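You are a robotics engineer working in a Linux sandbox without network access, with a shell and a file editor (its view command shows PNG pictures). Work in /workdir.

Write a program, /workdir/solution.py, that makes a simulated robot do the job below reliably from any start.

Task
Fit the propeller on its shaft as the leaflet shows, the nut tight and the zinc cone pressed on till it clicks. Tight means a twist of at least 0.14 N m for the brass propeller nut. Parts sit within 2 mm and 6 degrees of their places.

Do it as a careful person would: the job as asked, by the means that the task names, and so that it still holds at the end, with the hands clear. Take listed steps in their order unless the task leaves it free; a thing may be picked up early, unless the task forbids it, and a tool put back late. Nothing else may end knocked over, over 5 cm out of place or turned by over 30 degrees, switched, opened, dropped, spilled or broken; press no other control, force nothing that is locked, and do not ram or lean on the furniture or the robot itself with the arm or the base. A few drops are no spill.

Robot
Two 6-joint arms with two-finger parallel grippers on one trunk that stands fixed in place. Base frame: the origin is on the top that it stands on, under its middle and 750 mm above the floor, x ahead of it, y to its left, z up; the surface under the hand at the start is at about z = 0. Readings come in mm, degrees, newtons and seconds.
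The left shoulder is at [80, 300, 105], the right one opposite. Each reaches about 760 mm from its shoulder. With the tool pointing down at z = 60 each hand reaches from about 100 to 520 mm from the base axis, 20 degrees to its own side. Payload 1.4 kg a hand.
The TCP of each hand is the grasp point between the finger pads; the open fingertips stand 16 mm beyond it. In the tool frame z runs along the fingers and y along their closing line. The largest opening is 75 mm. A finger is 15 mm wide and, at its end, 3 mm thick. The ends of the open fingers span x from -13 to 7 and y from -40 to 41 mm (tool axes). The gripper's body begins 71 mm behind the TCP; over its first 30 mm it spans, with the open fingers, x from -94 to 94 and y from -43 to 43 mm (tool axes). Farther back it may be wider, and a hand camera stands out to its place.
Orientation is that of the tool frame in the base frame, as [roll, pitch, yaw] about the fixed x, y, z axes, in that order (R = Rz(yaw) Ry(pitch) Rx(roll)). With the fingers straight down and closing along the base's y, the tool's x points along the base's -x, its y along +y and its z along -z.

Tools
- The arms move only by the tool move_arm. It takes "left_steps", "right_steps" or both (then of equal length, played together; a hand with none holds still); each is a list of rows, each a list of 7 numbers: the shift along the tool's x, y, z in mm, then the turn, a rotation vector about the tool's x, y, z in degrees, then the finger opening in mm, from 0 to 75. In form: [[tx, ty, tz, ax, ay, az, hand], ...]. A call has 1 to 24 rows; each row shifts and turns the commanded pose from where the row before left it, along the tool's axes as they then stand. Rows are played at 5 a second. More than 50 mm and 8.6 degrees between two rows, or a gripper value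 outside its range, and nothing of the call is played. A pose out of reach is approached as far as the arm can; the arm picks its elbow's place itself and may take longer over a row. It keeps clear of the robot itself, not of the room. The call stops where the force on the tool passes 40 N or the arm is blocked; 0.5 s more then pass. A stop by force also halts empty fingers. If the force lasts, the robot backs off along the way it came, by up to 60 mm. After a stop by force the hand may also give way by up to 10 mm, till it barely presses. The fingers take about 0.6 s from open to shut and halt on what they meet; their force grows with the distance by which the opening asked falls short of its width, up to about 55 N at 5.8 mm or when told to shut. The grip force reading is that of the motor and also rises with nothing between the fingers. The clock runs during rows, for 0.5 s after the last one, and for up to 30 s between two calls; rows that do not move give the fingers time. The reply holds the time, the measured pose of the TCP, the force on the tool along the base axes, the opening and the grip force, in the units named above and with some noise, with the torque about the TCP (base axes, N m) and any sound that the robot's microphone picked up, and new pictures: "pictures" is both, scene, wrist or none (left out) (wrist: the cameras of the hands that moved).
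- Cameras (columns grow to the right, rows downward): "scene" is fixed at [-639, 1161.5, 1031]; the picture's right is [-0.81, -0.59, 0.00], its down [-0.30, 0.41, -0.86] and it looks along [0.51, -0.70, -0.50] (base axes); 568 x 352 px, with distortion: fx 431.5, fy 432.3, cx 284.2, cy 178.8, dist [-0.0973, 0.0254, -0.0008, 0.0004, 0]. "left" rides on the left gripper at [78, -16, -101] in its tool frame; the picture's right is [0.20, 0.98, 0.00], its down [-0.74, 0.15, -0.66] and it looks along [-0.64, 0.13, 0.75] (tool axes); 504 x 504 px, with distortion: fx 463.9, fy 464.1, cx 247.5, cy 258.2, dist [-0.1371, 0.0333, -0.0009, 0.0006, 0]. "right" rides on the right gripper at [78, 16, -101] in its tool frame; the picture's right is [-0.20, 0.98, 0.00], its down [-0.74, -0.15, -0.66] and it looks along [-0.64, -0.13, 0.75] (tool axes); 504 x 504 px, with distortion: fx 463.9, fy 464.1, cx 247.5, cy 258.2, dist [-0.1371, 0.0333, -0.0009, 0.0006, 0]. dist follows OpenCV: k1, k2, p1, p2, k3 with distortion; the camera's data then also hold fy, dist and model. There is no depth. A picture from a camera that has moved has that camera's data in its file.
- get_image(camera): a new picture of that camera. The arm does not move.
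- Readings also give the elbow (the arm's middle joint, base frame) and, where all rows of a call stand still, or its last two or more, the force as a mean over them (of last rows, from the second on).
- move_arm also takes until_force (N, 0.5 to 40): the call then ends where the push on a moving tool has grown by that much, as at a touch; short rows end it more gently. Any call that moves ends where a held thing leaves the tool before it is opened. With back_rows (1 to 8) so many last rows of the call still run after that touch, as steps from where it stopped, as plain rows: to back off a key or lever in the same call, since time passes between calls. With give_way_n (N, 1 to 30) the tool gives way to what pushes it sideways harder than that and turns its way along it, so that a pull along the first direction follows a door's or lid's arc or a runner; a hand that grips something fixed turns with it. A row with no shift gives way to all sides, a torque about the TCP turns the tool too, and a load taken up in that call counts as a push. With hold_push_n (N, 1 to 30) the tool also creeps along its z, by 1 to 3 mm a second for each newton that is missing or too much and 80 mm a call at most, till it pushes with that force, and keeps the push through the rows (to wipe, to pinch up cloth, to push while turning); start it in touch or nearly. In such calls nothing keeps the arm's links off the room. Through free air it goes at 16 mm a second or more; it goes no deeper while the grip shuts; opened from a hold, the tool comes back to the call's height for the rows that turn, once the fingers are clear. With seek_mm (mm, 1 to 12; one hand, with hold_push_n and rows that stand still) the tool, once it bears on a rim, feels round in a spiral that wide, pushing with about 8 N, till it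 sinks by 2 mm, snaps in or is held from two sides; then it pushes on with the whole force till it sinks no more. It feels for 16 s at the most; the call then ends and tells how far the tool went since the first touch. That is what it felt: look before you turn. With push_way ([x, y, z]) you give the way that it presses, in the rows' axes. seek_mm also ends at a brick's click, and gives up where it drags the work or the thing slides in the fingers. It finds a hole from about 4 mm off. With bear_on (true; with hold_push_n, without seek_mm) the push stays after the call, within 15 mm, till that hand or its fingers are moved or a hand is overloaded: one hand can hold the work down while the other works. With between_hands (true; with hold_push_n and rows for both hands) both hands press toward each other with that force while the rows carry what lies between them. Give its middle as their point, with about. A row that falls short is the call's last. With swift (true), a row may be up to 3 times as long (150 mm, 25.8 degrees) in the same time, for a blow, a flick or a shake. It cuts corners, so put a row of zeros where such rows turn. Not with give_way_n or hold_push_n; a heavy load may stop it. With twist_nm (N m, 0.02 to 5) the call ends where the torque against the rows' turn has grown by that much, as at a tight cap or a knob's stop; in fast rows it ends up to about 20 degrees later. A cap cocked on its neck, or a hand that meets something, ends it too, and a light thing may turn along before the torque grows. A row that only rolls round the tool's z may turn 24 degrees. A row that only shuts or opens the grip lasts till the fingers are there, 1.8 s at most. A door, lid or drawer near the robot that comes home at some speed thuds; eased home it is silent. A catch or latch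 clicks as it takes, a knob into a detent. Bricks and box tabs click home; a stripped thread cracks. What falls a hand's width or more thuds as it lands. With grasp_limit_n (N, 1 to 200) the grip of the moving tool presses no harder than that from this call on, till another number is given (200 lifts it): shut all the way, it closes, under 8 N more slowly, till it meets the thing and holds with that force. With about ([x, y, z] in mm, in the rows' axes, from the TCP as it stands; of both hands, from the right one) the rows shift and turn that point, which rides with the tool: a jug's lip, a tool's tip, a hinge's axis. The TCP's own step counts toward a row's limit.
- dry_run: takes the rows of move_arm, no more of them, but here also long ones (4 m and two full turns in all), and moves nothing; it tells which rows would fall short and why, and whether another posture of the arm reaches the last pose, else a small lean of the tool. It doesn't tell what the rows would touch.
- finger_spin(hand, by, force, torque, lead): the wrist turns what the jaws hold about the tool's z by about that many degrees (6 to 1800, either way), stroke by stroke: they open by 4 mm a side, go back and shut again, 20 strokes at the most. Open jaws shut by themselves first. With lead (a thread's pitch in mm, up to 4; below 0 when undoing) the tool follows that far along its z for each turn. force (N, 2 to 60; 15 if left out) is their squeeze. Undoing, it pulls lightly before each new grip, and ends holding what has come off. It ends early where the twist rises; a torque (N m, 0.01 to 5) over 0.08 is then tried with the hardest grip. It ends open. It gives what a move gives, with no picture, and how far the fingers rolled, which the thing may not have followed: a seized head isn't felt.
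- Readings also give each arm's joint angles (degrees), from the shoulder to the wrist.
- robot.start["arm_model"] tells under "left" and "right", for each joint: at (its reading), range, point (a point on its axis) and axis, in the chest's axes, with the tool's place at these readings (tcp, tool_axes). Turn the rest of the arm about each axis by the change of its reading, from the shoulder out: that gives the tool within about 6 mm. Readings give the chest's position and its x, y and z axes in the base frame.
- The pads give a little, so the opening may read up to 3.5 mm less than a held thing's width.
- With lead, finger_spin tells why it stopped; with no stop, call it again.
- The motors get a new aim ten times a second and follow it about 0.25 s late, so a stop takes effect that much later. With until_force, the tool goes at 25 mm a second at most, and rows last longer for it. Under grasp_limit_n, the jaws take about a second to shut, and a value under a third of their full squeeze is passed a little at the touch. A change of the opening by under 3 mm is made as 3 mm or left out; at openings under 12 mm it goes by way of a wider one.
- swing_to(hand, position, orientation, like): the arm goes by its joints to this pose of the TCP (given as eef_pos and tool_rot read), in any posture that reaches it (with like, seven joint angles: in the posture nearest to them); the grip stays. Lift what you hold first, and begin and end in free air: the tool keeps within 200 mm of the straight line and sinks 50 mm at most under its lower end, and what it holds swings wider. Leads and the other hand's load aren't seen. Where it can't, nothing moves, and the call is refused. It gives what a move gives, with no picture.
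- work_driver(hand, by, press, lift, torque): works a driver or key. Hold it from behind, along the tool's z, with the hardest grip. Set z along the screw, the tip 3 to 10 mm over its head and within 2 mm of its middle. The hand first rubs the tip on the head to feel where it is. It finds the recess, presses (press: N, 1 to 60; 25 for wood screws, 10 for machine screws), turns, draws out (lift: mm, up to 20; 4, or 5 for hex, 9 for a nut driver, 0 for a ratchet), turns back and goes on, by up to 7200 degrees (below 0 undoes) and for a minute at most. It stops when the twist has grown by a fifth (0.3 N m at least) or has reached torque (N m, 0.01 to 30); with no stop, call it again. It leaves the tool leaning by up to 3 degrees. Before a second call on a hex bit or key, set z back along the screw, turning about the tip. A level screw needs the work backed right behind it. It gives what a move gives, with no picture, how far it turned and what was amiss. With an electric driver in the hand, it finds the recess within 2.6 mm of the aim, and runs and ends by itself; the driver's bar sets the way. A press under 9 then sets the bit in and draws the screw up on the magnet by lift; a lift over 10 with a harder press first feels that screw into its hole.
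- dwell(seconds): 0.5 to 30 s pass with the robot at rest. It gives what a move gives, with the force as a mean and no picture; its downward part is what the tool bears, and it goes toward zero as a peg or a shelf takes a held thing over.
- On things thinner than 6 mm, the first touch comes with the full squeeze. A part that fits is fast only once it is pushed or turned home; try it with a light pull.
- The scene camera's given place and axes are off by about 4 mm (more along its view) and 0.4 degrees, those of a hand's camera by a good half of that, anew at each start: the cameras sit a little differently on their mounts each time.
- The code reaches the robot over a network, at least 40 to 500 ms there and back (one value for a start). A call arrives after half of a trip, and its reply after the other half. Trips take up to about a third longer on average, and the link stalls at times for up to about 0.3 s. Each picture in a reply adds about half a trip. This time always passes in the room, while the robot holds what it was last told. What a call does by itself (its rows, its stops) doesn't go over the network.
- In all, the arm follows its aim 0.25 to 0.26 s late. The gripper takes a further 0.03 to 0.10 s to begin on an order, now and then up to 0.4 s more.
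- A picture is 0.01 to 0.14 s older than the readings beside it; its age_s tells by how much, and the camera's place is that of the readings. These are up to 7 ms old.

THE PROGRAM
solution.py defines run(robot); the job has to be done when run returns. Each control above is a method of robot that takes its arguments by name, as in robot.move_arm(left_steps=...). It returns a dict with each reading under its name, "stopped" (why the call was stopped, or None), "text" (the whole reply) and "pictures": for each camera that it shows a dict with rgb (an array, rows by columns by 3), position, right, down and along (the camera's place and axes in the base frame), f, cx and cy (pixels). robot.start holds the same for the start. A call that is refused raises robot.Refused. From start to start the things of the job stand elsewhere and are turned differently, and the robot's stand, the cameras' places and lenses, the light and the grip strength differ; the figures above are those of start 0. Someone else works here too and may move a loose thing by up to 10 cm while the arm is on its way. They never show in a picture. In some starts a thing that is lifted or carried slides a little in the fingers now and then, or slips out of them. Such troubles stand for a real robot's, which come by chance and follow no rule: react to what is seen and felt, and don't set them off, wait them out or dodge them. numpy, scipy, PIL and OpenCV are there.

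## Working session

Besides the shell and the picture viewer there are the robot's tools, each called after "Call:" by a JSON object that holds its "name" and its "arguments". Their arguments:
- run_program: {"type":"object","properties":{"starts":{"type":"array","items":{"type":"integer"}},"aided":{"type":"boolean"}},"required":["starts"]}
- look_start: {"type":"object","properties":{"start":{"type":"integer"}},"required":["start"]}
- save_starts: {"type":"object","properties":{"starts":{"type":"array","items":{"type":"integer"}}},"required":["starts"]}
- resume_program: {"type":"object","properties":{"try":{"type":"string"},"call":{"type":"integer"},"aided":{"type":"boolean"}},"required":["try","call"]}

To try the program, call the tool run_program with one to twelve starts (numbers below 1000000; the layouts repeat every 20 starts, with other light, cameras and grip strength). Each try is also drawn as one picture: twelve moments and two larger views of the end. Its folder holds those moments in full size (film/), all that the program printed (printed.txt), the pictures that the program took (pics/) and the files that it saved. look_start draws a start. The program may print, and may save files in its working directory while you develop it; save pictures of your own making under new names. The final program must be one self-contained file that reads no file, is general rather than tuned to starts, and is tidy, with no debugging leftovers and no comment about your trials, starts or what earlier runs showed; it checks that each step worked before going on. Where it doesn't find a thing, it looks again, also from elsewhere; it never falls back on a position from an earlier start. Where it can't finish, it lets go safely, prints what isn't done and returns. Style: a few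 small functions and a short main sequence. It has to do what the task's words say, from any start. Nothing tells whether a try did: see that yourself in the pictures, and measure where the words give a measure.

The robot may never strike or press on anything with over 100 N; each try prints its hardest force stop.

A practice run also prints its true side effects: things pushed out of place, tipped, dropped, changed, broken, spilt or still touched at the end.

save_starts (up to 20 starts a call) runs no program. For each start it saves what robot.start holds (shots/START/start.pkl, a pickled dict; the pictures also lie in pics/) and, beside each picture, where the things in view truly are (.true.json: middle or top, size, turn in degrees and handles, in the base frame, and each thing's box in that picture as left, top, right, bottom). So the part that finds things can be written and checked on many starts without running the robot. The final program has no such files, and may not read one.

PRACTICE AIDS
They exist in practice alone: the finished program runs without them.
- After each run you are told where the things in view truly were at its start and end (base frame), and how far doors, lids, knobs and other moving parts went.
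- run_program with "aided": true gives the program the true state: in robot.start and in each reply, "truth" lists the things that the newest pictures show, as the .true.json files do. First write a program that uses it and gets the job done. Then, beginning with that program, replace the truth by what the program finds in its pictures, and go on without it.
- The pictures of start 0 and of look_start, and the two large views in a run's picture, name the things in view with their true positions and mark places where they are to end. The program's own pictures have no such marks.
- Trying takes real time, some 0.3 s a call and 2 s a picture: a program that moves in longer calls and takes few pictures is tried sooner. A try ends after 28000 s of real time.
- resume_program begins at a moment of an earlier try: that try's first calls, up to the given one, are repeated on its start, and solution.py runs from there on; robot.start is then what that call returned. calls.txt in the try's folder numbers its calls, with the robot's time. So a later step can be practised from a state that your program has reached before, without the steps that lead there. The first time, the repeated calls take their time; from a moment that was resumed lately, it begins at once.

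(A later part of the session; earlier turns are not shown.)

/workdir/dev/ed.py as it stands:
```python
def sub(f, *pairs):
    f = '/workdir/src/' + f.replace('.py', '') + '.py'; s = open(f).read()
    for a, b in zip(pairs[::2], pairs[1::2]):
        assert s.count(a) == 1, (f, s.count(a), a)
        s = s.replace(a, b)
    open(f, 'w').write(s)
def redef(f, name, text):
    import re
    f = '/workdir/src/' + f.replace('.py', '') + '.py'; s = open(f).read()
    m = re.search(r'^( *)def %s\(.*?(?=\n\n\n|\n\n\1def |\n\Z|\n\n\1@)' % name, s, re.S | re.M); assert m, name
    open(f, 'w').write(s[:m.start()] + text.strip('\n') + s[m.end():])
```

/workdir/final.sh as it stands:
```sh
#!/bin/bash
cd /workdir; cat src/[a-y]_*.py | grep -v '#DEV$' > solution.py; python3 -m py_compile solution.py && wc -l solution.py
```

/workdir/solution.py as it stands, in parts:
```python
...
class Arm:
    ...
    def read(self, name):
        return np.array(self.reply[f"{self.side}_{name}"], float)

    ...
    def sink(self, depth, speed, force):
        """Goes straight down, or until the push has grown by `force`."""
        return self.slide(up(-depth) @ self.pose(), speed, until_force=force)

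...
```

```bash
cd /workdir; cat src/d_plan.py src/e_find.py src/f_parts.py
```

```text
# ---------------------------------------------------------------- keeping clear

class Thing:
    """Something on the bench: how it looks, the room it takes, and its pose once that is known."""

    def __init__(self, name, model, colour=None, solid=None, T=None, margin=0):
        self.name, self.model, self.colour, self.T, self.margin = name, model, colour, T, margin
        self.solid = [body for body in solid or model if not body.hole]
        self.skin = np.vstack([body.surface(max(5, body.r.max() / 4)) for body in self.solid])


def hand_balls(arm, opening):
    """Centres and radii of balls that fill the hand, in the tool frame."""
    corners = finger_corners(opening)
    cuts = np.concatenate([corners, (corners[:, 1:] + corners[:, :-1]) / 2], 1)
    groups = [(np.linspace(cuts[:, :, [0, 3]], cuts[:, :, [1, 2]], 4).reshape(-1, 3), 0),
              (grid(np.linspace(-94, 8, 11), np.linspace(-56, 56, 5), [-66]), 8),
              (grid([-78, -44, -10], [-42, 0, 42], [-90]), 18),
              (grid([-44], [0], [-120, -145]), 36), (grid([-44], [0], [-170]), 52),
              (apply(arm.mount, grid([-19, 0, 19], [-19, 0, 19], [-21, -2])), 7),
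              (np.linspace(arm.mount[:3, 3] - [0, 0, 20], [-5, 0, -150], 5), 9)]
    return np.vstack([g[0] for g in groups]), np.concatenate([np.full(len(c), r) for c, r in groups])


def clearance(centres, radii, things):
    """Least gap between each set of balls and the things; counted up to 30 mm."""
    radii = np.broadcast_to(radii, centres.shape[:-1])
    bottoms = centres[..., 2] - radii
    gaps = np.full(bottoms.shape, 30.)
    for thing in things:
        if thing.T is not None:
            low = bottoms < apply(thing.T, thing.skin)[:, 2].max() + 30
            gap = gap_to(thing.solid, apply(inv(thing.T), centres[low])) - radii[low] - thing.margin
            gaps[low] = np.minimum(gaps[low], gap)
    return gaps.min(-1)


def room(arm, q, things, opening=None, load=None):
    """Clearance of the arm at joint angles q; `load` holds points of what it carries."""
    centres, radii = hand_balls(arm, opening or max(arm.opening, arm.read("gripper_width")))
    if load is not None:
        centres, radii = np.vstack([centres, load]), np.r_[radii, np.zeros(len(load))]
    elbow, end, _ = links_of(q, arm.base)
    forearm = np.linspace(elbow[..., :3, 3], end[..., :3, 3], 5, axis=-2)
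    return clearance(np.concatenate([apply(arm.hand(q), centres), forearm], -2), np.r_[radii, np.full(5, 42)], things)


def route(arm, goal, things, load=None):
    """A smooth path of joint angles to the goal that keeps clear of things."""
    ends = np.array([arm.now(), arm.joints(goal)])
    straight = np.linspace(*ends, 4)
    length = norm(np.diff(apply(arm.hand(straight), [[0, 0, 0], [80, 0, -100]]), axis=0), axis=-1).sum(0).max()
    t = np.linspace(0, 1, int(length / 16) + 6)[:, None]
    blend = np.c_[(1 - t) ** 3, 3 * t * (1 - t) ** 2, 3 * t * t * (1 - t), t ** 3]
    first, last = room(arm, ends, things, load=load)
    wanted = np.minimum(np.minimum(first + .15 * length * t, last + .15 * length * (1 - t)), 22)[:, 0] - 2
    best, tries = straight, straight[None]
    for spread in (2, 3, 3, 4, 6, 8, 11, 15, 20, *np.geomspace(25, 6, 12)):
        lack = np.maximum(wanted - room(arm, blend @ tries, things, load=load), 0)
        k = (lack.max(1) + lack.mean(1) + .02 * norm(tries - straight, axis=(1, 2))).argmin()
        best, worst = tries[k], lack[k].max()
        if worst < 1:
            break
        tries = np.repeat(best[None], 30, 0)
        tries[1:, 1:3] = np.clip(best[1:3] + spread * RANDOM.normal(size=(29, 2, 6)), LOWEST, HIGHEST)
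    if worst > 10:
        raise Trouble(f"there is no free way for the {arm.side} hand")
    return blend @ best


def travel(arm, goal, things, load=None):
    arm.follow(route(arm, goal, things, load))


def hidden(target, eyes, screens):
    return clearance(np.linspace(target, eyes, 24, axis=-2)[..., 2:, :], 10, screens) < 0


def viewpoints(arm, target, things, screens, distance, yaw, pitch):
    """Hand poses that show the target past the screens, those nearest to the wish first."""
    sights = unit(np.array([[0, -.12, 1], [0, -.36, 1], [.3, -.32, 1], [-.3, -.32, 1]]))
    scales = [.85, 1, 1.2, 1.45, 1.8]
    yaws, pitches, scale, sight = grid(np.arange(-135, 136, 15), np.arange(-30, 46, 5), scales, range(4)).T
    hands = tool([0, 0, 0], arm.bearing(target) + yaws, pitches)
    before_camera = distance * scale[:, None] * sights[sight.astype(int)]
    hands[:, :3, 3] = target - apply(hands @ arm.mount, before_camera[:, None])[:, 0]
    cost = np.abs(yaws - yaw) / 30 + np.abs(pitches - pitch) / 12 + 6 * np.abs(np.log(scale)) + 2 * (sight > 0)
    hands = hands[np.argsort(cost + 8 * hidden(target, (hands @ arm.mount)[:, :3, 3], screens))]
    hands = hands[arm.spare(hands) > 2][:300]
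    return hands[room(arm, arm.joints(hands), things) > 20]


# ---------------------------------------------------------------- finding the large things

WORK_AREA = np.arange(70, 580, 2.), np.arange(-560, 561, 2.)


def spots(view, mask, size, level):
    """Places at the height `level` where the mask has a patch of about that size, the clearest first."""
    points = grid(*WORK_AREA, [level])
    patch = view.at(mask, view.pixel(points)).reshape(len(WORK_AREA[0]), -1)
    merit = cv2.GaussianBlur(patch, (0, 0), size / 6) - cv2.GaussianBlur(patch, (0, 0), size / 3)
    peak = ((merit == cv2.dilate(merit, np.ones((int(size / 3),) * 2))) & (merit > .1)).ravel()
    return points[peak][np.argsort(-merit.ravel()[peak])]


def nudged(T, x):
    """Poses shifted and turned about their own origin, along the base axes."""
    return pose(T[:3, 3] + x[..., :3], x[..., 3:]) @ pose(-T[:3, 3]) @ T


def hunt(views, thing, T, spread):
    """Moves a slab about until it covers its colour in the views and leaves as little of it outside as it can."""
    slab = thing.model[0]
    rims = [along(slab.loop(slab.z[-1], slab.r[0] + out), 22)[0] for out in (-40, -18, -6, 6, 18, 40)]
    points, signs = np.vstack(rims), np.repeat([1, 1, 1, -1, -1, -1], [len(rim) for rim in rims])
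    images = [2 * view.mask(thing.colour) - 1 for view in views]
    tries = RANDOM.normal(size=(1500, 6)) * spread
    for _ in range(9):
        placed = apply(nudged(T, tries), points)
        merit = sum(view.at(image + .6, view.pixel(placed)) @ signs for view, image in zip(views, images))
        best = tries[np.argsort(((tries / spread) ** 2).sum(1) - merit)[:30]]
        tries = RANDOM.multivariate_normal(best.mean(0), 1.5 * np.cov(best.T), 300)
    return nudged(T, best.mean(0))


def sight(view, thing, guesses, trust):
    """A measurement of where a thing stands before the camera, with its weights; None if it doesn't show."""
    fits = [fit([view], thing.model, T, (12, 12, 12, 5, 5, 5), ((14, 10, 8), (6, 4, 3), (3, 2, 2))) for T in guesses]
    T, score, info = max(fits, key=lambda f: f[1], default=(None, 0, None))
    if score > .53:
        spread = inv(info) / trust + np.diag([.6, .6, .6, .15, .15, .15]) ** 2
        return view, thing, view.camera @ T, inv(np.linalg.cholesky(spread))


def sight_stand(view, stand):
    """Works in a picture whose pose is still some degrees off."""
    guesses = [hunt([view], stand, pose(spot - [0, 0, 12], [0, 0, yaw]), (30, 30, 15, 3, 3, 20))
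               for spot in spots(view, view.mask(stand.colour), 220, 12)[:1] for yaw in range(0, 180, 30)]
    return sight(view, stand, guesses + ([] if stand.T is None else [stand.T]), .25)


def calibrate(arms, sights):
    """Fits the joints' offsets, and the places of the things that lie flat on the table, to the measurements."""
    firsts = {thing: inv(view.camera) @ seen for view, thing, seen, _ in sights[::-1]}

    def misfit(x):
        for arm, offsets in zip(arms, x[:12].reshape(2, 6)):
            arm.offsets = offsets
        for thing, (px, py, yaw) in zip(firsts, x[12:].reshape(-1, 3)):
            thing.T = pose([px, py, 0], [0, 0, yaw])
        errors = [arm.offsets / JOINT_SPREAD for arm in arms]
        for view, thing, seen, weights in sights:
            error = inv(seen) @ view.place() @ thing.T
            errors.append(weights @ parts_of(error if error[0, 0] > 0 else error @ spin("z", 180)))
        return np.concatenate(errors)

    start = np.concatenate([arm.offsets for arm in arms] + [parts_of(T)[[0, 1, 5]] for T in firsts.values()])
    misfit(least_squares(misfit, start, loss="soft_l1", max_nfev=15).x)


# ---------------------------------------------------------------- finding the parts

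class Part(Thing):
    """A part to be fitted.

    `seat` is the height of its foot on the shaft. It is `width` wide where it is best pinched: at the height `grip`,
    with the fingers raised by `pitch`, or by `steepest` at most. It may be found at the `tilts`, and comes to stand if
    it is let go at a tilt under `topples`, or to lie on its side from the tilts `lying`. `period` is its symmetry.
    """

    def __init__(self, name, model, colour, seat, width, grip, pitch=30, steepest=45, tilts=(0, 25, 90), topples=48,
                 lying=(), period=0, solid=None):
        super().__init__(name, model, colour, solid, margin=3)
        self.seat, self.width, self.grip, self.pitch, self.steepest = seat, width, grip, pitch, steepest
        self.topples, self.lying, self.period = topples, lying, period
        self.height = max(body.z[-1] for body in model)
        self.opening, self.thin = min(width + 16, OPEN), self.height < 6
        self.face = np.vstack([body.surface(3, 1) for body in model if not body.hole])
        self.size = np.ptp(self.face[:, :2]) * .8 if solid else width
        self.rests = [spin("z", way) @ spin("y", tilt) @ spin("z", yaw) for tilt in tilts
                      for way in (range(0, 360, 30) if tilt % 180 else [0]) for yaw in np.arange(0, period or 1, 22.5)]
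        self.lost, self.home, self.fitted = True, False, False

    def lowest(self, T):
        return apply(T, self.face)[..., 2].min(-1)

    def centre(self, T=None):
        return ((self.T if T is None else T) @ up(self.height / 2))[..., :3, 3]

    def seen_at(self, T):
        """Takes note of its pose; one that is nearly upright is taken as upright."""
        if tilt_of(T) < 9:
            T = pose(self.centre(T)) @ spin("z", yaw_of(T)) @ up(-self.height / 2)
        self.T, self.lost = T, False


def make_parts():
    return [Part("thrust washer", ring(19.4, 9, 8.85, 1.5), "brass", 50, 38, 8, 40),
            Part("propeller", PROPELLER, "grey", 59, 56, 50, tilts=(0, 18), topples=5, period=360,
                 solid=[rod(28, 0, 56), Body([(8, 82), (12, 91), (18, 96), (24, 97), (39, 97)])]),
            Part("sleeve", SLEEVE, "orange", 71, 40, 50.5, 35, 55, (0, 20, 55, 80, 180), topples=6,
                 lying=(79, 108), period=90),
            Part("spacer", ring(15.2, 8, 8.8, 1.2), "grey", 124, 30, 7.5),
            Part("lock washer", ring(15.92, 2.5, 6.4, .9), "grey", 132, 32, 2.5, tilts=(0, 25)),
            Part("nut", NUT, "brass", 134.5, 25, 9, tilts=(0, 30, 90), topples=44, period=60),
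            Part("cone", CONE, "grey", 148, 32, 8, tilts=(0, 25, 122), topples=42, lying=[122])]


def best_of(scored):
    return max(scored, key=lambda pair: pair[1])


def edge_match(view, model, T):
    """Share of a model's edges that the picture shows, with all directions counting alike."""
    pixels, normals = view.trace(T, *view.outline(model, T))
    if len(pixels) < 12:
        return 0.
    distance, clear = view.nearest_edges(pixels, normals, 2)
    way = (np.arctan2(normals[:, 1], normals[:, 0]) * 6 / np.pi % 6).astype(int) % 6
    counts = np.bincount(way, minlength=6)
    shares = np.bincount(way, clear * np.exp(-(distance / 1.2) ** 2), 6) / (counts + 1)
    return shares.sum() / max((counts > 1).sum(), 4)


def colour_match(view, part, T):
    """Shares of the part's face and of a band round it that have its colour, and the share of it that is in view."""
    pixels, hull = view.pixel(apply(T, part.face)), view.hull(apply(T, part.face))
    band = (cv2.dilate(hull, np.ones((21, 21))) - cv2.dilate(hull, np.ones((9, 9)))) & view.free
    mask, shown = view.mask(part.colour), view.at(view.free, pixels).mean()
    return view.at(mask, pixels).mean() / (shown + 1e-6), (mask * band).sum() / (band.sum() + 1), shown


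def judge(view, part, T):
    """How well a part lying at this pose explains the picture, from 0 to 1."""
    inside, outside, shown = colour_match(view, part, T)
    colour = np.clip(.5 + inside, 0, 1) * (1 - .6 * outside)
    return edge_match(view, part.model, T) * colour * min(1, shown / .8)


def recognise(view, part, spot):
    """Poses in which the part fits the patch at `spot`, with their scores."""
    pixel, guesses = view.pixel([spot]), []
    for rest in part.rests:
        rest = pose(-apply(rest, part.face).mean(0)) @ rest
        place = view.on_level(pixel, (9 if rest[2, 2] > .99 else 2) - part.lowest(rest))[0]
        guesses.append(snap(view, part.model, pose(place) @ rest, .35 * part.size))
    guesses = guesses[:1] + sorted(guesses[1:], key=lambda guess: -guess[1])[:6]
    fits = [fit([view], part.model, T, (8, 8, 5, 8, 8, 15))[0] for T, _ in guesses]
    aloft = [max(0, part.lowest(T) - 18, -part.lowest(T)) for T in fits]
    return [(T, judge(view, part, T) * np.exp(-(a / 14) ** 2)) for T, a in zip(fits, aloft)]


def examine(first, second, part):
    """Settles how a part lies from two views; gives its score."""
    guesses, scored = [(part.T, second, first)], []
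    for one, other in (first, second), (second, first):
        guesses += [(T, other, one) for T, score in recognise(one, part, part.centre()) if score > .25]
    for guess, one, other in guesses:
        T = fit([one], part.model, snap(one, part.model, guess, 9)[0], (4, 4, 4, 8, 8, 10))[0]
        U = fit([other], part.model, snap(other, part.model, T, 6)[0], (3, 3, 3, 3, 3, 4))[0]
        scored.append((T if one is second else U, np.sqrt(judge(one, part, T) * judge(other, part, U))))
    T, score = best_of(scored)
    log('   examine', part.name, part.centre(T), 'tilt %.0f score %.2f' % (tilt_of(T), score), sorted([(round(float(s), 2), round(tilt_of(U))) for U, s in scored])[::-1][1:4], 'true', [(t['centre'], t['tilt']) for t in [truth(second.arm.reply, KEY[part.name])] if t])  #DEV
    note(second, part.model, T)  #DEV
    part.seen_at(T)
    return score


def track(view, part, spread=6, least=.35):
    """Finds a part again near where it was, and gives its score; if it isn't there, it counts as lost."""
    fits = [fit([view], part.model, guess, (spread, spread, spread, 5, 5, 8))[0]
            for guess in (part.T, snap(view, part.model, part.T, 2 * spread)[0])]
    T, score = best_of([(T, judge(view, part, T)) for T in fits])
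    log('   track', part.name, part.centre(T), 'tilt %.0f score %.2f' % (tilt_of(T), score))  #DEV
    note(view, part.model, T)  #DEV
    part.lost = score < least
    if not part.lost:
        part.seen_at(T)
    return score
```

```bash
cd /workdir; cat src/g_bench.py src/h_take.py
```

```text
# ---------------------------------------------------------------- the bench

class Bench:
    """The arms, and all that is known about what stands before them."""

    def __init__(self, robot):
        self.robot = robot  #DEV
        self.arms = self.left, self.right = Arm(robot, "left"), Arm(robot, "right")
        self.stand = Thing("stand", STAND, "blue", STAND + BOLTS + [rod(80, 0, 14, 4, longer=-10)], margin=1)
        self.leaflet = Thing("leaflet", LEAFLET, "grey", [rod(141, -90, 0, 4, longer=69, at=LEAFLET[0].at)], margin=5)
        self.boards = {arm: Thing("board", BOARD, "wood", BOARD + PEGS[arm.side]) for arm in self.arms}
        self.table = Thing("table", [rod(1000, -99, 0, 4)], T=pose())
        self.supports = [self.table, *self.boards.values()]
        self.lid = Thing("what loose parts may reach up to", [rod(1000, -99, 55, 4)], T=pose())
        self.parts, self.out, self.held = make_parts(), set(self.arms), None
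        self.robot_parts = [Thing("arm's foot", [rod(62, 0, 150)], T=pose(arm.base)) for arm in self.arms]
        self.robot_parts.append(Thing("trunk", [rod(70, 0, 400)], T=pose()))
        self.other_hand = Thing("other hand", [Body([(-230, 100), (-70, 100), (16, 45)], 4)])
        self.unseen = [Thing("what is not seen yet", [rod(600, 0, 80, 4)], T=pose()),
                       Thing("what is not seen yet", [rod(100, 0, 300, 4, longer=500)], T=pose([560, 0, 0]))]

    def loose(self):
        return [part for part in self.parts if not part.fitted]

    def things(self, arm, *but):
        """All that an arm has to keep clear of."""
        self.other_hand.T = self.other(arm).pose()
        known = [self.stand, self.leaflet, *self.supports, *self.parts, *self.robot_parts, *self.unseen]
        return [thing for thing in known + [self.other_hand] if thing not in but]

    def on_shaft(self, T, within=8):
        return norm((T - self.stand.T)[:2, 3]) < within

    def other(self, arm):
        return self.right if arm is self.left else self.left

    def arms_for(self, point):
        """The arms, the nearer one first."""
        return sorted(self.arms, key=lambda arm: norm(point - arm.base))

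    def go(self, arm, hand, part=None, hold=None):
        """Brings a hand, and the part that it holds, to a pose, high over what lies about."""
        if self.other(arm) in self.out:
            self.park(self.other(arm))
        self.out.add(arm)
        load = None if part is None else apply(inv(hold), part.skin)
        rise(arm, load)
        travel(arm, hand, self.things(arm, part) + [self.lid], load)

    def park(self, arm):
        rise(arm)
        travel(arm, high_pose(arm, -20), self.things(arm) + [self.lid])
        self.out.discard(arm)

    def screens(self):
        """What may stand in the way of a view."""
        return [part for part in self.parts if part.fitted and part.name == "propeller"]

    def view_of(self, arm, target, distance, yaw=0, pitch=10):
        """A picture of a place, taken by this arm or, if it can't get a view, by the other."""
        for arm in arm, self.other(arm):
            things = self.things(arm, self.other_hand) + [self.lid]
            arm.opening = OPEN
            for hand in viewpoints(arm, np.array(target, float), things, self.screens(), distance, yaw, pitch)[:1]:
                self.go(arm, hand)
                return arm.look()
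        return arm.look()


def rise(arm, load=None, height=70):
    """Lifts the fingertips, and what they carry, straight up to a height."""
    points = np.vstack([finger_corners(arm.opening)[:, 0].reshape(-1, 3), *([] if load is None else [load])])
    lack = height - apply(arm.pose(), points)[:, 2].min()
    if lack > 3:
        arm.slide(up(lack) @ arm.pose(), 15)


def high_pose(arm, inward, pitch=15):
    """The hand drawn in, higher than the shaft, swung by `inward` toward the middle."""
    return pose(arm.base) @ spin("z", -arm.sign * inward) @ tool([155, 0, 192], 0, pitch)


def find_stand(bench, arm):
    """A first measurement of the stand; once its place is known, the arm looks there."""
    for k, (pitch, inward) in enumerate(product((15, 25), (50, 30, 70, 60, 40, 15))):
        if bench.stand.T is None:
            arm.follow([arm.joints(high_pose(arm, inward, pitch))])
            view = arm.look()
        else:
            view = bench.view_of(arm, bench.stand.T[:3, 3] + [0, 0, 45], 360, 15 * k * (-1) ** k, pitch)
        if first := sight_stand(view, bench.stand):
            return first
    raise Trouble("the shaft stand was not found")


def measure_stand(bench, arm, sights):
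    """Looks at the stand from several sides, which also shows how far the arm's readings are off."""
    sights.append(find_stand(bench, arm))
    for distance, yaw, pitch in ((270, 0, 10), (250, 50, 10), (250, -50, 10), (330, 0, 25)):
        calibrate(bench.arms, sights)
        view = bench.view_of(arm, bench.stand.T[:3, 3] + [0, 0, 45], distance, yaw, pitch)
        sights += filter(None, [sight_stand(view, bench.stand)])
    calibrate(bench.arms, sights)


def face_stand(stand, views):
    """Settles which side of the stand is its front, the one with the lettering."""
    def lettering(T):
        return sum(np.median(view.at(view.contrasts.max(0), view.pixel(apply(T, LETTERING)))) for view in views)

    stand.T = max(stand.T, stand.T @ spin("z", 180), key=lettering)


def measure_board(bench, arm, sights, aims):
    """Finds an arm's board and looks it over; gives the views."""
    travel(arm, high_pose(arm, 0), bench.things(arm))
    board, views = bench.boards[arm], [arm.look()]
    earlier = [s[0] for s in sights if s[0].arm is arm]
    board.T = hunt(views + earlier, board, pose([290, arm.base[1], 0]), (50, 90, 2, .3, .3, 8))
    views += [bench.view_of(arm, board.T[:3, 3] + aim, 300, 0, -5) for aim in aims]
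    board.T = hunt(views, board, board.T, (15, 15, 2, .3, .3, 3))
    sights += filter(None, [sight(view, board, [board.T], .04) for view in views])
    return views


def in_reach(bench, spot):
    """Whether a loose part could lie there: not in the leaflet, the stand's boss or the robot."""
    solid = [bench.leaflet, *bench.robot_parts]
    return clearance(np.r_[spot[:2], 30][None], 0, solid) > -8 and norm(spot[:2] - bench.stand.T[:2, 3]) > 40


def spot_parts(bench, views, parts):
    """Finds the parts in the views; gives, for each, its likely poses with their scores, the best first."""
    found = []
    for view in views:
        view.place()
        boss = view.hull(apply(bench.stand.T, BOSS.surface(10)))
        for part in parts:
            for spot in spots(view, view.mask(part.colour) * (1 - boss), part.size, 9 + part.height / 3)[:8]:
                if in_reach(bench, spot):
                    T, score = best_of(recognise(view, part, spot))
                    found.append((score * (1.15 - norm(T[:3, 3] - view.eye()) / 1500), part, T))
    found.sort(key=lambda f: -f[0])
    kept = []
    for score, part, T in found:
        if score > .25 and all(norm(part.centre(T) - other.centre(U)) > 22 for _, other, U in kept):
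            kept.append((score, part, T))
    return {part: [(T, score) for score, other, T in kept if other is part] for part in parts}


def find_parts(bench, views, parts):
    for part, poses in spot_parts(bench, views, parts).items():
        if poses:
            part.seen_at(poses[0][0])


def survey(bench):
    """Finds everything on the bench."""
    sights, propeller = [], bench.parts[1]
    for arm in bench.arms:
        arm.slide(high_pose(arm, 0), 35)
    bench.park(bench.right)
    measure_stand(bench, bench.left, sights)
    left_views = measure_board(bench, bench.left, sights, [(20, -110, 0), (20, 0, 0)])
    bench.park(bench.left)
    bench.out.add(bench.right)
    measure_stand(bench, bench.right, sights)
    aims = [(-60, -100, 0), (-60, 100, 0), (110, 100, 0), (110, 0, 0), (110, -100, 0)]
    right_views = measure_board(bench, bench.right, sights, aims)
    calibrate(bench.arms, sights)
    stand_views = [view for view, thing, *_ in sights if thing is bench.stand]
    views = left_views + right_views + stand_views
    for view in views:
        view.place()
    face_stand(bench.stand, stand_views)
    bench.leaflet.T = hunt(views, bench.leaflet, pose([560, 25, 0]), (40, 90, .5, .1, .5, 4))
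    find_parts(bench, left_views, [propeller])
    find_parts(bench, right_views, [part for part in bench.parts if part is not propeller])
    beyond = [pose([300, board.T[1, 3] + 950 * arm.sign, 0]) for arm, board in bench.boards.items()]
    bench.unseen = [Thing("what stands beside the boards", [rod(600, 0, 120, 4)], T=T) for T in beyond]


# ---------------------------------------------------------------- taking a part

TIP = SHAFT.z[-1]
HOVER = TIP + 14


def update_parts(bench, view, but=None):
    """Checks the loose parts that a view should show, and looks in it for those that are lost."""
    for part in [part for part in bench.loose() if part is not but and not part.lost]:
        if colour_match(view, part, part.T)[2] > .9 and not hidden(part.centre(), view.eye(), bench.screens()):
            track(view, part)
    known = [part for part in bench.loose() if not part.lost]
    for part, poses in spot_parts(bench, [view], [part for part in bench.loose() if part.lost]).items():
        for T, score in poses[::-1]:
            if score > .33 and all(norm(part.centre(T) - other.centre()) > 20 for other in known):
                log('   found', part.name, part.centre(T), 'tilt %.0f score %.2f' % (tilt_of(T), score))  #DEV
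                part.seen_at(T)


def confirm(bench, part, yaw):
    """Has a close look at a part, and a second one from the side unless it plainly stands upright."""
    arm = bench.arms_for(part.centre())[0]
    bearing = arm.bearing(part.centre())
    step = 55 * np.sign(bearing - arm.bearing(bench.boards[arm].T[:3, 3]))
    if part.height < 15 and tilt_of(part.T) > 60:
        yaw += wrap(np.degrees(np.arctan2(*part.T[1::-1, 2])) - bearing, 180) - step / 2
    view = bench.view_of(arm, part.centre(), 240, yaw, 0)
    score = track(view, part, 10, least=.3)
    update_parts(bench, view, but=part)
    if not part.lost and (score < .6 or tilt_of(part.T) > 9):
        part.lost = examine(view, bench.view_of(arm, part.centre(), 200, yaw + step, 10), part) < .43
    return not part.lost


def locate(bench, part):
    """Makes sure where a part lies. If it isn't where it was, looks for it all over the table, nearby first."""
    last = bench.boards[bench.right].T[:3, 3] if part.T is None else part.centre()
    by_stand = apply(bench.stand.T @ spin("z", np.arange(0, 360, 72)), [[65, 0, 15]])[:, 0]
    aims = sorted([*by_stand, *grid([160, 310, 460], np.arange(-450, 451, 150), [0])], key=lambda aim: norm(aim - last))
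    yaw = 0
    for aim in [last * [1, 1, 0], *aims]:
        if not part.lost and confirm(bench, part, yaw):
            return
        aim, yaw = aim + RANDOM.uniform(-20, 20, 3) * [1, 1, 0], RANDOM.uniform(-30, 30)
        update_parts(bench, bench.view_of(bench.arms_for(aim)[0], aim, 300, yaw, -5))
    raise Trouble(f"the {part.name} was not found")


def holds(part, pitches):
    """Hand poses in a part's frame, and how poor each is."""
    hexagon = part.period == 60
    yaw, pitch, shallow = grid(np.arange(0, 360, 30 if hexagon else 10), pitches, [0, 2, 4]).T
    height = part.grip + np.where(np.abs(pitch) > 110, -shallow, shallow)
    hands = up(height) @ tool([0, 0, 0], yaw, pitch) @ pose(-PINCH)
    cost = np.abs(np.abs(pitch) - part.pitch) / 15 + shallow / 2
    by_corners = hexagon & (yaw % 60 == 0)
    return hands, np.where(by_corners & (tilt_of(part.T) < 60), np.inf, cost)


def strain(arm, hands, lift):
    """How awkward it is to reach these poses and to rise from them; infinite where the arm can't."""
    spare = np.minimum(arm.spare(hands), arm.spare(up(lift) @ hands))
    q = np.nan_to_num(arm.joints(hands))
    failures = sum(4 * np.exp(-(norm(q - failed, axis=-1) / 25) ** 2) for failed in arm.failed)
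    return np.where(spare > 2, 5 / np.maximum(spare, 2) + np.abs(q[..., 4:]) @ [1 / 40, 1 / 80] + failures, np.inf)


def crowding(bench, arm, part, hands):
    """How tight it is for the open hand at these poses and above them; infinite where it would touch."""
    others = bench.things(arm, part, bench.other_hand, *bench.supports)
    q = arm.joints(up([0, 10, 25, 50])[:, None] @ hands)
    gap = room(arm, q, others, part.opening).min(0)
    below = room(arm, q[0], bench.supports, part.opening)
    return np.where((gap > 0) & (below > -1), 6 / (np.maximum(gap, 0) + 2) + np.maximum(1 - below, 0), np.inf)


def cheapest(bench, arm, part, hands, cost, lift, count):
    """Of hand poses with a cost, those that can be used: their indices and whole costs, the cheapest first."""
    cost = np.where(tilt_of(hands) > 115, cost + strain(arm, hands, lift), np.inf)
    kept = np.argsort(cost)[:min(count, np.isfinite(cost).sum())]
    if len(kept):
        cost[kept] += crowding(bench, arm, part, hands[kept])
    return sorted([(k, cost[k]) for k in kept if np.isfinite(cost[k])], key=lambda pair: pair[1])


def seat_for(bench, arm, part, hold):
    """The pose in which a part so held is best put on the shaft, and its cost."""
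    yaws = np.arange(0, 360, 10.)
    if part.name == "sleeve":
        yaws = yaw_of(bench.parts[1].T) + np.arange(0, 360, 90)
    seats, low = pose(bench.stand.T[:3, 3]) @ up(part.seat) @ spin("z", yaws), max(75 - part.seat, 10)
    for k, cost in cheapest(bench, arm, part, up(low) @ seats @ hold, 0 * yaws, HOVER + 5 - part.seat - low, 8):
        return seats[k], cost
    return None, np.inf


def free_spots(bench, arm, part):
    """A few places on an arm's board that are handy and far from other things."""
    places = apply(bench.boards[arm].T, grid(np.arange(-80, 81, 20), np.arange(-70, 71, 20), [9]))
    taken = [apply(thing.T, thing.skin) for thing in [bench.stand, bench.leaflet, bench.boards[arm], *bench.parts]
             if thing.T is not None and thing is not part]
    taken = np.vstack(taken)
    free = norm(places[:, None, :2] - taken[taken[:, 2] > 10, :2], axis=-1).min(1)
    merit, spots = np.minimum(free, 70) - np.abs(norm(places - arm.base, axis=1) - 290) / 8, []
    for place in places[np.argsort(-merit)]:
        if all(norm(place - spot) > 40 for spot in spots):
            spots.append(place)
    return np.array(spots[:3])


def rest_for(bench, arm, part, hold):
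    """The pose in which a part so held is best put down to be taken anew, and its cost."""
    tilts = [*np.linspace(-part.topples, part.topples, 5), *part.lying, *np.negative(part.lying)]
    spot, yaw, tilt = grid(range(3), np.arange(-120, 121, 15), tilts).T
    places = free_spots(bench, arm, part)[spot.astype(int)]
    rests = spin("z", arm.bearing(places[0]) + yaw) @ spin("y", tilt) @ spin("z", -yaw_of(hold))
    rests = pose(places - part.centre(rests) * [1, 1, 0]) @ up(-part.lowest(rests)) @ rests
    cost = spot / 2 + np.where(np.abs(tilt) <= part.topples, np.abs(tilt) / 15, 6 + 5 * np.abs(np.cos(np.radians(yaw))))
    for k, cost in cheapest(bench, arm, part, rests @ hold, cost, 70, 80):
        return rests[k], cost
    return None, np.inf


def choose_hold(bench, arm, part, pitches, goal_for):
    """The best hold on a part as it lies that also serves at a goal; None if there is none."""
    ways, cost = holds(part, pitches)
    gap = clearance(apply(part.T, part.face), 0, bench.supports + [bench.stand])
    hands = up(-gap * (abs(gap) < 12)) @ part.T @ ways
    best, least = None, np.inf
    usable = cheapest(bench, arm, part, hands, cost, 70, 900)
    for k, cost in usable[::len(usable) // 60 + 1]:
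        if cost < least and (cost := cost + goal_for(bench, arm, part, ways[k])[1]) < least:
            best, least = ways[k], cost
    log('   plan', part.name, goal_for.__name__, len(usable), 'cost %.1f' % least, '' if best is None else ('pitch %.0f' % (180 - tilt_of(best)), apply(best, [PINCH])[0] - [0, 0, part.grip], arm.joints(part.T @ best)))  #DEV
    return best


def in_hand(view, part, hold):
    """The hand's pose in the frame of the part that it holds; the part may have slid or tipped in the fingers."""
    hand, fits = view.arm.hand(view.q), []
    for tilt in (0, -8, 8, -16, 16, -28, 28):
        guess = hand @ pose(PINCH) @ spin("y", tilt) @ pose(-PINCH) @ inv(hold)
        for T in (guess, snap(view, part.model, guess, 7)[0]):
            T = fit([view], part.model, T, (3, 1, 3, 3, 6, 6), ((10, 7, 5), (5, 3), (3, 2, 2)), hand)[0]
            fits.append((T, edge_match(view, part.model, T) - .03 * (tilt != 0)))
        if best_of(fits)[1] > .55:
            break
    T, score = best_of(fits)
    log('   in hand', part.name, parts_of(pose(-PINCH) @ inv(hand) @ T @ hold @ pose(PINCH)), 'score %.2f' % score)  #DEV
    note(view, part.model, T)  #DEV
    if score < .25:
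        raise Trouble(f"the {part.name} is not seen in the fingers")
    return inv(T) @ hand


def pick(bench, arm, part, hold):
    """Picks a part up by a hold; gives the hold that came of it."""
    over = part.T @ hold
    bench.go(arm, up(max(85 - over[2, 3], 35)) @ over)
    arm.opening = part.opening
    for height in (35, 12):
        arm.slide(up(height) @ part.T @ hold)
        track(arm.look(), part, 4, least=.28)
        if part.lost:
            raise Trouble(f"the {part.name} is not where it was")
    arm.slide(part.T @ hold, 4, until_force=10)
    if part.thin and (hold @ pose(PINCH))[2, 3] > part.grip + 1:
        arm.sink(4, 1, 3)
    log('   at grasp, miss', (part.T @ hold)[:3, 3] - arm.pose()[:3, 3])  #DEV
    planned, hold = hold, inv(part.T) @ arm.pose()
    bench.held = hold
    if not -4 < arm.fingers(0) - part.width < (5 if part.period == 60 and tilt_of(part.T) > 60 else 1):
        arm.fingers(part.opening)
        arm.failed.append(arm.joints(part.T @ planned))
        raise Trouble(f"the {part.name} was not gripped")
    rise(arm, apply(inv(hold), part.skin), HOVER if bench.on_shaft(part.T) else 70)
    return in_hand(arm.look(), part, hold)


def put_down(bench, arm, part, hold):
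    rest = rest_for(bench, arm, part, hold)[0]
    if rest is None:
        raise Trouble(f"there is no place to put the {part.name} down")
    log('   put down', part.name, part.centre(rest), 'tilt %.0f' % tilt_of(rest))  #DEV
    bench.go(arm, up(65) @ rest @ hold, part, hold)
    arm.slide(up(7) @ rest @ hold, 15)
    arm.sink(12, 1.5, 4)
    arm.fingers(part.opening)
    bench.held = None
    upright = pose(part.centre(rest) * [1, 1, 0] + [0, 0, 9]) @ spin("z", yaw_of(rest))
    part.seen_at(upright if tilt_of(rest) < part.topples + 5 else rest)


def open_ways(bench, arm, part):
    """Shifts by which a part can slide, those to the handiest places first."""
    shifts = apply(spin("z", np.arange(0, 360, 15)), np.outer(np.arange(0, 101, 10), [1, 0, 0]))
    gaps = clearance(apply(up(4) @ part.T, part.skin) + shifts[..., None, :], 0, bench.things(arm, part))
    shifts = shifts[:, 3::2][np.cumprod(gaps > min(gaps[0, 0], 0) - 2, 1)[:, 3::2] > 0]
    from_stand, from_arm = (norm(part.centre() + shifts - place, axis=1) for place in (bench.stand.T[:3, 3], arm.base))
    merit = np.minimum(from_stand, 190) - np.abs(from_arm - 290) / 3 + RANDOM.uniform(0, 8, len(shifts))
    return pose(shifts[np.argsort(-merit)])


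def passable(arm, hands, stages, things):
    """Of poses of the shut hand, those that stay free at all stages: a shift, and a distance back along the fingers."""
    for shift, back in stages:
        hands = hands[arm.spare(shift @ hands @ up(-back)) > 2]
        hands = hands[room(arm, arm.joints(shift @ hands @ up(-back)), things, 1) > -1]
    return hands


def plan_rake(bench, part):
    """An arm, its hand's pose with the shut fingertips on top of the part, and the shift to draw the part by."""
    top = np.r_[part.centre()[:2], apply(part.T, part.face)[:, 2].max()]
    rim = unit((top - bench.stand.T[:3, 3]) * [1, 1, 0]) * (part.width / 2 - 9)
    yaw, pitch, roll = grid(np.arange(0, 360, 15), np.arange(0, 61, 7.5), np.arange(0, 360, 30)).T
    way_in = [(up(0), 0), (up(9), 0), (up(9), 20), (up(9), 60), (up(35), 60)]
    for touch, arm in product((top, top + rim), bench.arms_for(top)):
        others = bench.things(arm, part, bench.other_hand)
        hands = tool(touch, yaw, pitch) @ spin("z", roll) @ up(-16)
        cost = strain(arm, hands, 10) + pitch / 10
        hands = passable(arm, hands[np.argsort(cost)[:np.isfinite(cost).sum()]], way_in, others)[:60]
        for shift in open_ways(bench, arm, part) if len(hands) else []:
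            for hand in passable(arm, hands, [(pose(shift[:3, 3] / 2), 0), (shift, 0), (up(60) @ shift, 0)], others):
                return arm, hand, shift
    raise Trouble(f"the {part.name} can't be reached")


def rake(bench, part):
    """Draws a part that can't be gripped where it lies into the open."""
    arm, hand, shift = plan_rake(bench, part)
    log('   rake', arm.side, part.centre(), shift[:3, 3], 'pitch %.0f' % (180 - tilt_of(hand)), arm.joints(hand))  #DEV
    hand[:3, 3] -= part.centre()
    arm.fingers(0)
    bench.go(arm, up(35) @ pose(part.centre()) @ hand @ up(-60))
    for back in (60, 20):
        arm.slide(up(9) @ pose(part.centre()) @ hand @ up(-back))
    track(arm.look(), part, 4, least=.28)
    arm.slide(up(9) @ pose(part.centre()) @ hand, 5, until_force=10)
    arm.sink(25, 1.5, 4)
    arm.slide(up(-1) @ shift @ arm.pose(), 5, until_force=12)
    part.T = shift @ part.T
    rise(arm)


def fetch(bench, part):
    """Takes a part so that it can be put on the shaft, if need be by putting it down better first."""
    for _ in range(6):
        for other in [other for other in bench.loose() if other.lost and other is not part] + [part]:
            locate(bench, other)
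        choices = [(seat_for, np.arange(20, part.steepest + 1, 5)), (rest_for, np.arange(-175, 181, 5))]
        for (goal_for, pitches), arm in product(choices, bench.arms_for(part.centre())):
            hold = choose_hold(bench, arm, part, pitches, goal_for)
            if hold is not None:
                break
        else:
            rake(bench, part)
            continue
        hold = bench.held = pick(bench, arm, part, hold)
        if 12 < 180 - tilt_of(hold) < part.steepest + 7 and seat_for(bench, arm, part, hold)[0] is not None:
            return arm, hold
        put_down(bench, arm, part, hold)
    raise Trouble(f"the {part.name} could not be taken well")
```

```bash
cd /workdir; ls runs | tail -8; cat dev/l.sh dev/lg.sh; cat dev/see.py; ls runs/048*/ | head -20
```

```text
046_start133
046_start134
047_start122
048_start135
048_start136
048_start137
048_start138
048_start139
#!/bin/bash
# usage: l.sh run from-pattern [width]
R=$1; [ "$R" = - ] && R=$(ls /workdir/runs | tail -1)
sed -n "/$2/,\$p" /workdir/runs/$R/log.txt | grep -v '^  #[^|]*g [0-9.]*  *$' | sed "s/  */ /g; s/ d\[.* g [0-9.]* / /; s/the force on the tool changed by as much as was asked; the commanded pose now lies on the row.s line, as far along as the tool got/FORCE/; s/ {.*//; s/stopped in row/STOP/; s/ (\(right\|left\) hand)//" | cut -c1-${3:-200}
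#!/bin/bash
# usage: lg.sh run from [calls]
if [ -n "$3" ]; then sed -n "/$2/,\$p" /workdir/runs/$1/log.txt | grep -v "'pictures'" | sed 's/ -> / /; s/{} //; s/  */ /g; s/stopped in row/STOP/; s/ (.* hand): the force on the tool/ F/' | cut -c1-${4:-170}
else sed -n "/$2/,\$p" /workdir/runs/$1/log.txt | grep -v '^  #[^|]*g [0-9.]*  *$' | sed 's/  */ /g; s/ d\[.*stopped in row/ STOP/; s/ (.* hand): the force on the tool/ F/' | cut -c1-150; fi
# usage: see.py run calls(comma) [size] [crop x0,y0,x1,y1 in the turned picture] [raw]
exec(open('/workdir/dev/core.py').read())
run=sys.argv[1]; D=load(run); ims=[]
notes={}
for n,side,px in D.get('notes',[]): notes.setdefault((n,side),[]).extend(px)
size=int(sys.argv[3]) if len(sys.argv)>3 else 380
crop=list(map(int,sys.argv[4].split(','))) if len(sys.argv)>4 else [0,60,504,504]
s=size/(crop[2]-crop[0])
for n in map(int,sys.argv[2].split(',')):
    while n<len(D['calls']) and not D['calls'][n]['pictures']: n+=1
    if n>=len(D['calls']): continue
    for cam,p in D['calls'][n]['pictures'].items():
        if cam=='scene': continue
        im=p['rgb'][::-1,::-1][crop[1]:crop[3],crop[0]:crop[2]]
        im=np.ascontiguousarray(cv2.resize(im,None,fx=s,fy=s,interpolation=cv2.INTER_CUBIC if s>1 else cv2.INTER_AREA))
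        if 'raw' not in sys.argv:
          for k,px in enumerate(notes.get((n,cam),[])):
            for u in (503-px)-crop[:2]: cv2.circle(im,tuple(np.int32(((u+.5)*s-.5)*16)),8,[(255,0,0),(0,255,0),(255,0,255)][k%3],-1,cv2.LINE_AA,4)
        cv2.putText(im,f'{n}{cam[0]}',(3,13),0,.45,(255,255,0),1); ims.append(im)
cols=min(len(ims),1540//size); ims+=[0*ims[0]]*(-len(ims)%cols)
cv2.imwrite('/workdir/pics/m.png',np.vstack([np.hstack(ims[k:k+cols]) for k in range(0,len(ims),cols)])[...,::-1])
runs/048_start135/:
calls.txt
film
film.png
log.pkl
log.txt
pics
printed.txt
solution.py

runs/048_start136/:
calls.txt
film
film.png
log.pkl
log.txt
pics
printed.txt
solution.py
```

```bash
cd /workdir; sed -n '/== thrust/,/== propeller/p' runs/048_start137/log.txt | grep -v "^  #[^|]*g [0-9.]*  *$" | cut -c1-220 | head -70
```

```text
== thrust washer
   track thrust washer [ 391.7 -363.2    4.6] tilt 29 score 0.62
   examine thrust washer [ 390.2 -361.6    6.9] tilt 29 score 0.63 [(0.63, 29), (0.63, 29), (0.63, 29)] true [([398.0, -358.0, 13.0], 27)]
   plan thrust washer seat_for 86 cost 2.6 ('pitch 45', array([0., 0., 0.]), array([-10.6,  12.8, 113.2,  35.2,  -2.5,  -4.2]))
   track thrust washer [ 390.6 -362.8    6.5] tilt 28 score 0.54
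   track thrust washer [ 389.6 -362.1    7.8] tilt 26 score 0.51
   at grasp, miss [-0.1  0.5  2. ]
   in hand thrust washer [-1.  -1.   0.3 -0.1 -0.3  0.1] score 0.36
   in hand thrust washer [ 2.3  0.1 -3.8 -0.   1.   0.1] score 0.39
   shaft [ 0.2 -0.8  0.1] score 0.68
   aim thrust washer [ -3.1  -3.9 173.4] yaw 60 true [ -2.   -2.  172.5] tilt 1 yaw 153.0
   in hand thrust washer [ 1.3  1.1  5.  -0.5 10.   1.6] score 0.39
   shaft [-0.  -0.9  0.3] score 0.66
   aim thrust washer [ -0.1   2.1 170.8] yaw 60 true [  1.    2.  173.5] tilt 1 yaw 153.0
   over [0, 0] [ -0.1  -0.2 113.3] true [  1.   -1.  165.5] tilt 10 yaw 154.0
   then [ 0.9  0.1 -7.5] true [  2.   -1.  154.5] tilt 10 yaw 154.0
  #80 t151.5 r n24 d[49.  -0.3 32.6  0.   0.   0. ] w0 {'until_force': 6} -> [156.5, -72.8, 149.2] F [-0.3, -2.9, 1.0] M [-0.07, 0.02, -0.02] w 36.8 g 60.0 stopped in row 14 (right hand): the force on the tool changed by
   height 73.6 of -0.0 true [  1.    0.  126.5] tilt 10 yaw 154.0
  #81 t153.5 r n18 d[ 4.2 -0.   2.8 -0.   0.  -0. ] w0 {'until_force': 12} -> [157.2, -73.5, 148.3] F [-1.8, -1.8, 2.1] M [-0.03, 0.05, -0.01] w 36.8 g 59.8 stopped in row 7 (right hand): the force on the tool changed by
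  #82 t154.6 r n24 d[48.8 -0.8 32.3  0.  -0.   0. ] w0 {'until_force': 6} -> [156.3, -73.5, 147.6] F [-1.7, -2.7, 1.2] M [-0.02, -0.02, -0.03] w 36.8 g 59.6 stopped in row 3 (right hand): the force on the tool changed by
   height 71.9 of -0.0 true [  1.    0.  126.5] tilt 11 yaw 154.0
  #83 t156.8 r n18 d[ 4.2 -0.1  2.7 -0.   0.  -0. ] w0 {'until_force': 12} -> [155.3, -73.2, 146.2] F [-1.5, -3.4, 4.2] M [-0.1, 0.07, 0.03] w 36.8 g 60.2 stopped in row 8 (right hand): the force on the tool changed by a
  #84 t157.8 r n24 d[49.  -0.9 32.6  0.   0.   0. ] w0 {'until_force': 6} -> [155.8, -73.4, 146.1] F [-2.9, -4.7, 3.7] M [-0.02, 0.01, -0.06] w 36.8 g 59.9 stopped in row 2 (right hand): the force on the tool changed by 
   height 70.5 of -0.0 true [  0.    0.  125.5] tilt 11 yaw 154.0
  #86 t163.5 r n24 d[48.9 -0.9 33.3  0.  -0.  -0. ] w0 {'until_force': 6} -> [154.8, -73.1, 132.8] F [-1.3, -1.4, 2.9] M [-0.05, 0.07, 0.01] w 36.8 g 59.7 stopped in row 5 (right hand): the force on the tool changed by a
   height 57.2 of -0.0 true [  0.    0.  110.5] tilt 10 yaw 154.0
  #88 t169.1 r n21 d[43.  -0.7 29.2  0.   0.   0. ] w0 {'until_force': 6} -> [155.4, -73.3, 122.0] F [-1.2, -1.7, -0.2] M [0.01, 0.02, -0.02] w 36.8 g 59.5 stopped in row 4 (right hand): the force on the tool changed by 
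   height 46.4 of -0.0 true [ 0.   0.  98.5] tilt 10 yaw 154.0
  #90 t176.7 r n18 d[35.2 -0.6 23.9  0.   0.   0. ] w0 {'until_force': 6} -> [154.6, -73.0, 89.5] F [-0.8, -1.8, 0.4] M [-0.01, 0.0, 0.02] w 36.8 g 60.1 stopped in row 14 (right hand): the force on the tool changed by as
   height 13.9 of -0.0 true [ 0.   0.  66.5] tilt 10 yaw 154.0
  #91 t179.1 r n18 d[ 4.1 -0.1  2.8 -0.   0.  -0. ] w0 {'until_force': 12} -> [154.5, -72.7, 86.1] F [0.4, 1.7, 3.9] M [-0.66, 0.39, -0.04] w 36.8 g 60.3 stopped in row 9 (right hand): the force on the tool changed by as
   shaft [ 0.6 -0.  -0.5] score 0.57
   on shaft thrust washer [ 0.6  0.2 -2.2  0.4 -0.5  0.2] score 0.68 true [ 0.   1.  50.5] tilt 0 yaw 155.0
== propeller
```

```bash
cd /workdir; python3 - <<'E'
exec(open('/workdir/dev/ed.py').read())
sub('i_fit.py', "    for _ in range(6):\n        arm.sink(height_of", "    for _ in range(10):\n        arm.sink(height_of")
E
grep -n "range(10)" src/i_fit.py; ./final.sh; grep -n "DEV\|log(\|note(\|truth\|open(" solution.py; awk 'length>120' solution.py | wc -l; python3 -m pyflakes solution.py 2>&1 | head; cp solution.py dev/final_049.py; md5sum solution.py
```

```text
91:    for _ in range(10):
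1570 solution.py
206:# Colours as log(red / green) and log(blue / green).
213:    logs = np.log(cv2.GaussianBlur(rgb, (0, 0), 1).astype(np.float32) + 6)
642:    cost = np.abs(yaws - yaw) / 30 + np.abs(pitches - pitch) / 12 + 6 * np.abs(np.log(scale)) + 2 * (sight > 0)
0
python3.13: No module named pyflakes
1cbeee3078d022faabd7d1f3b0df00fb  solution.py
```

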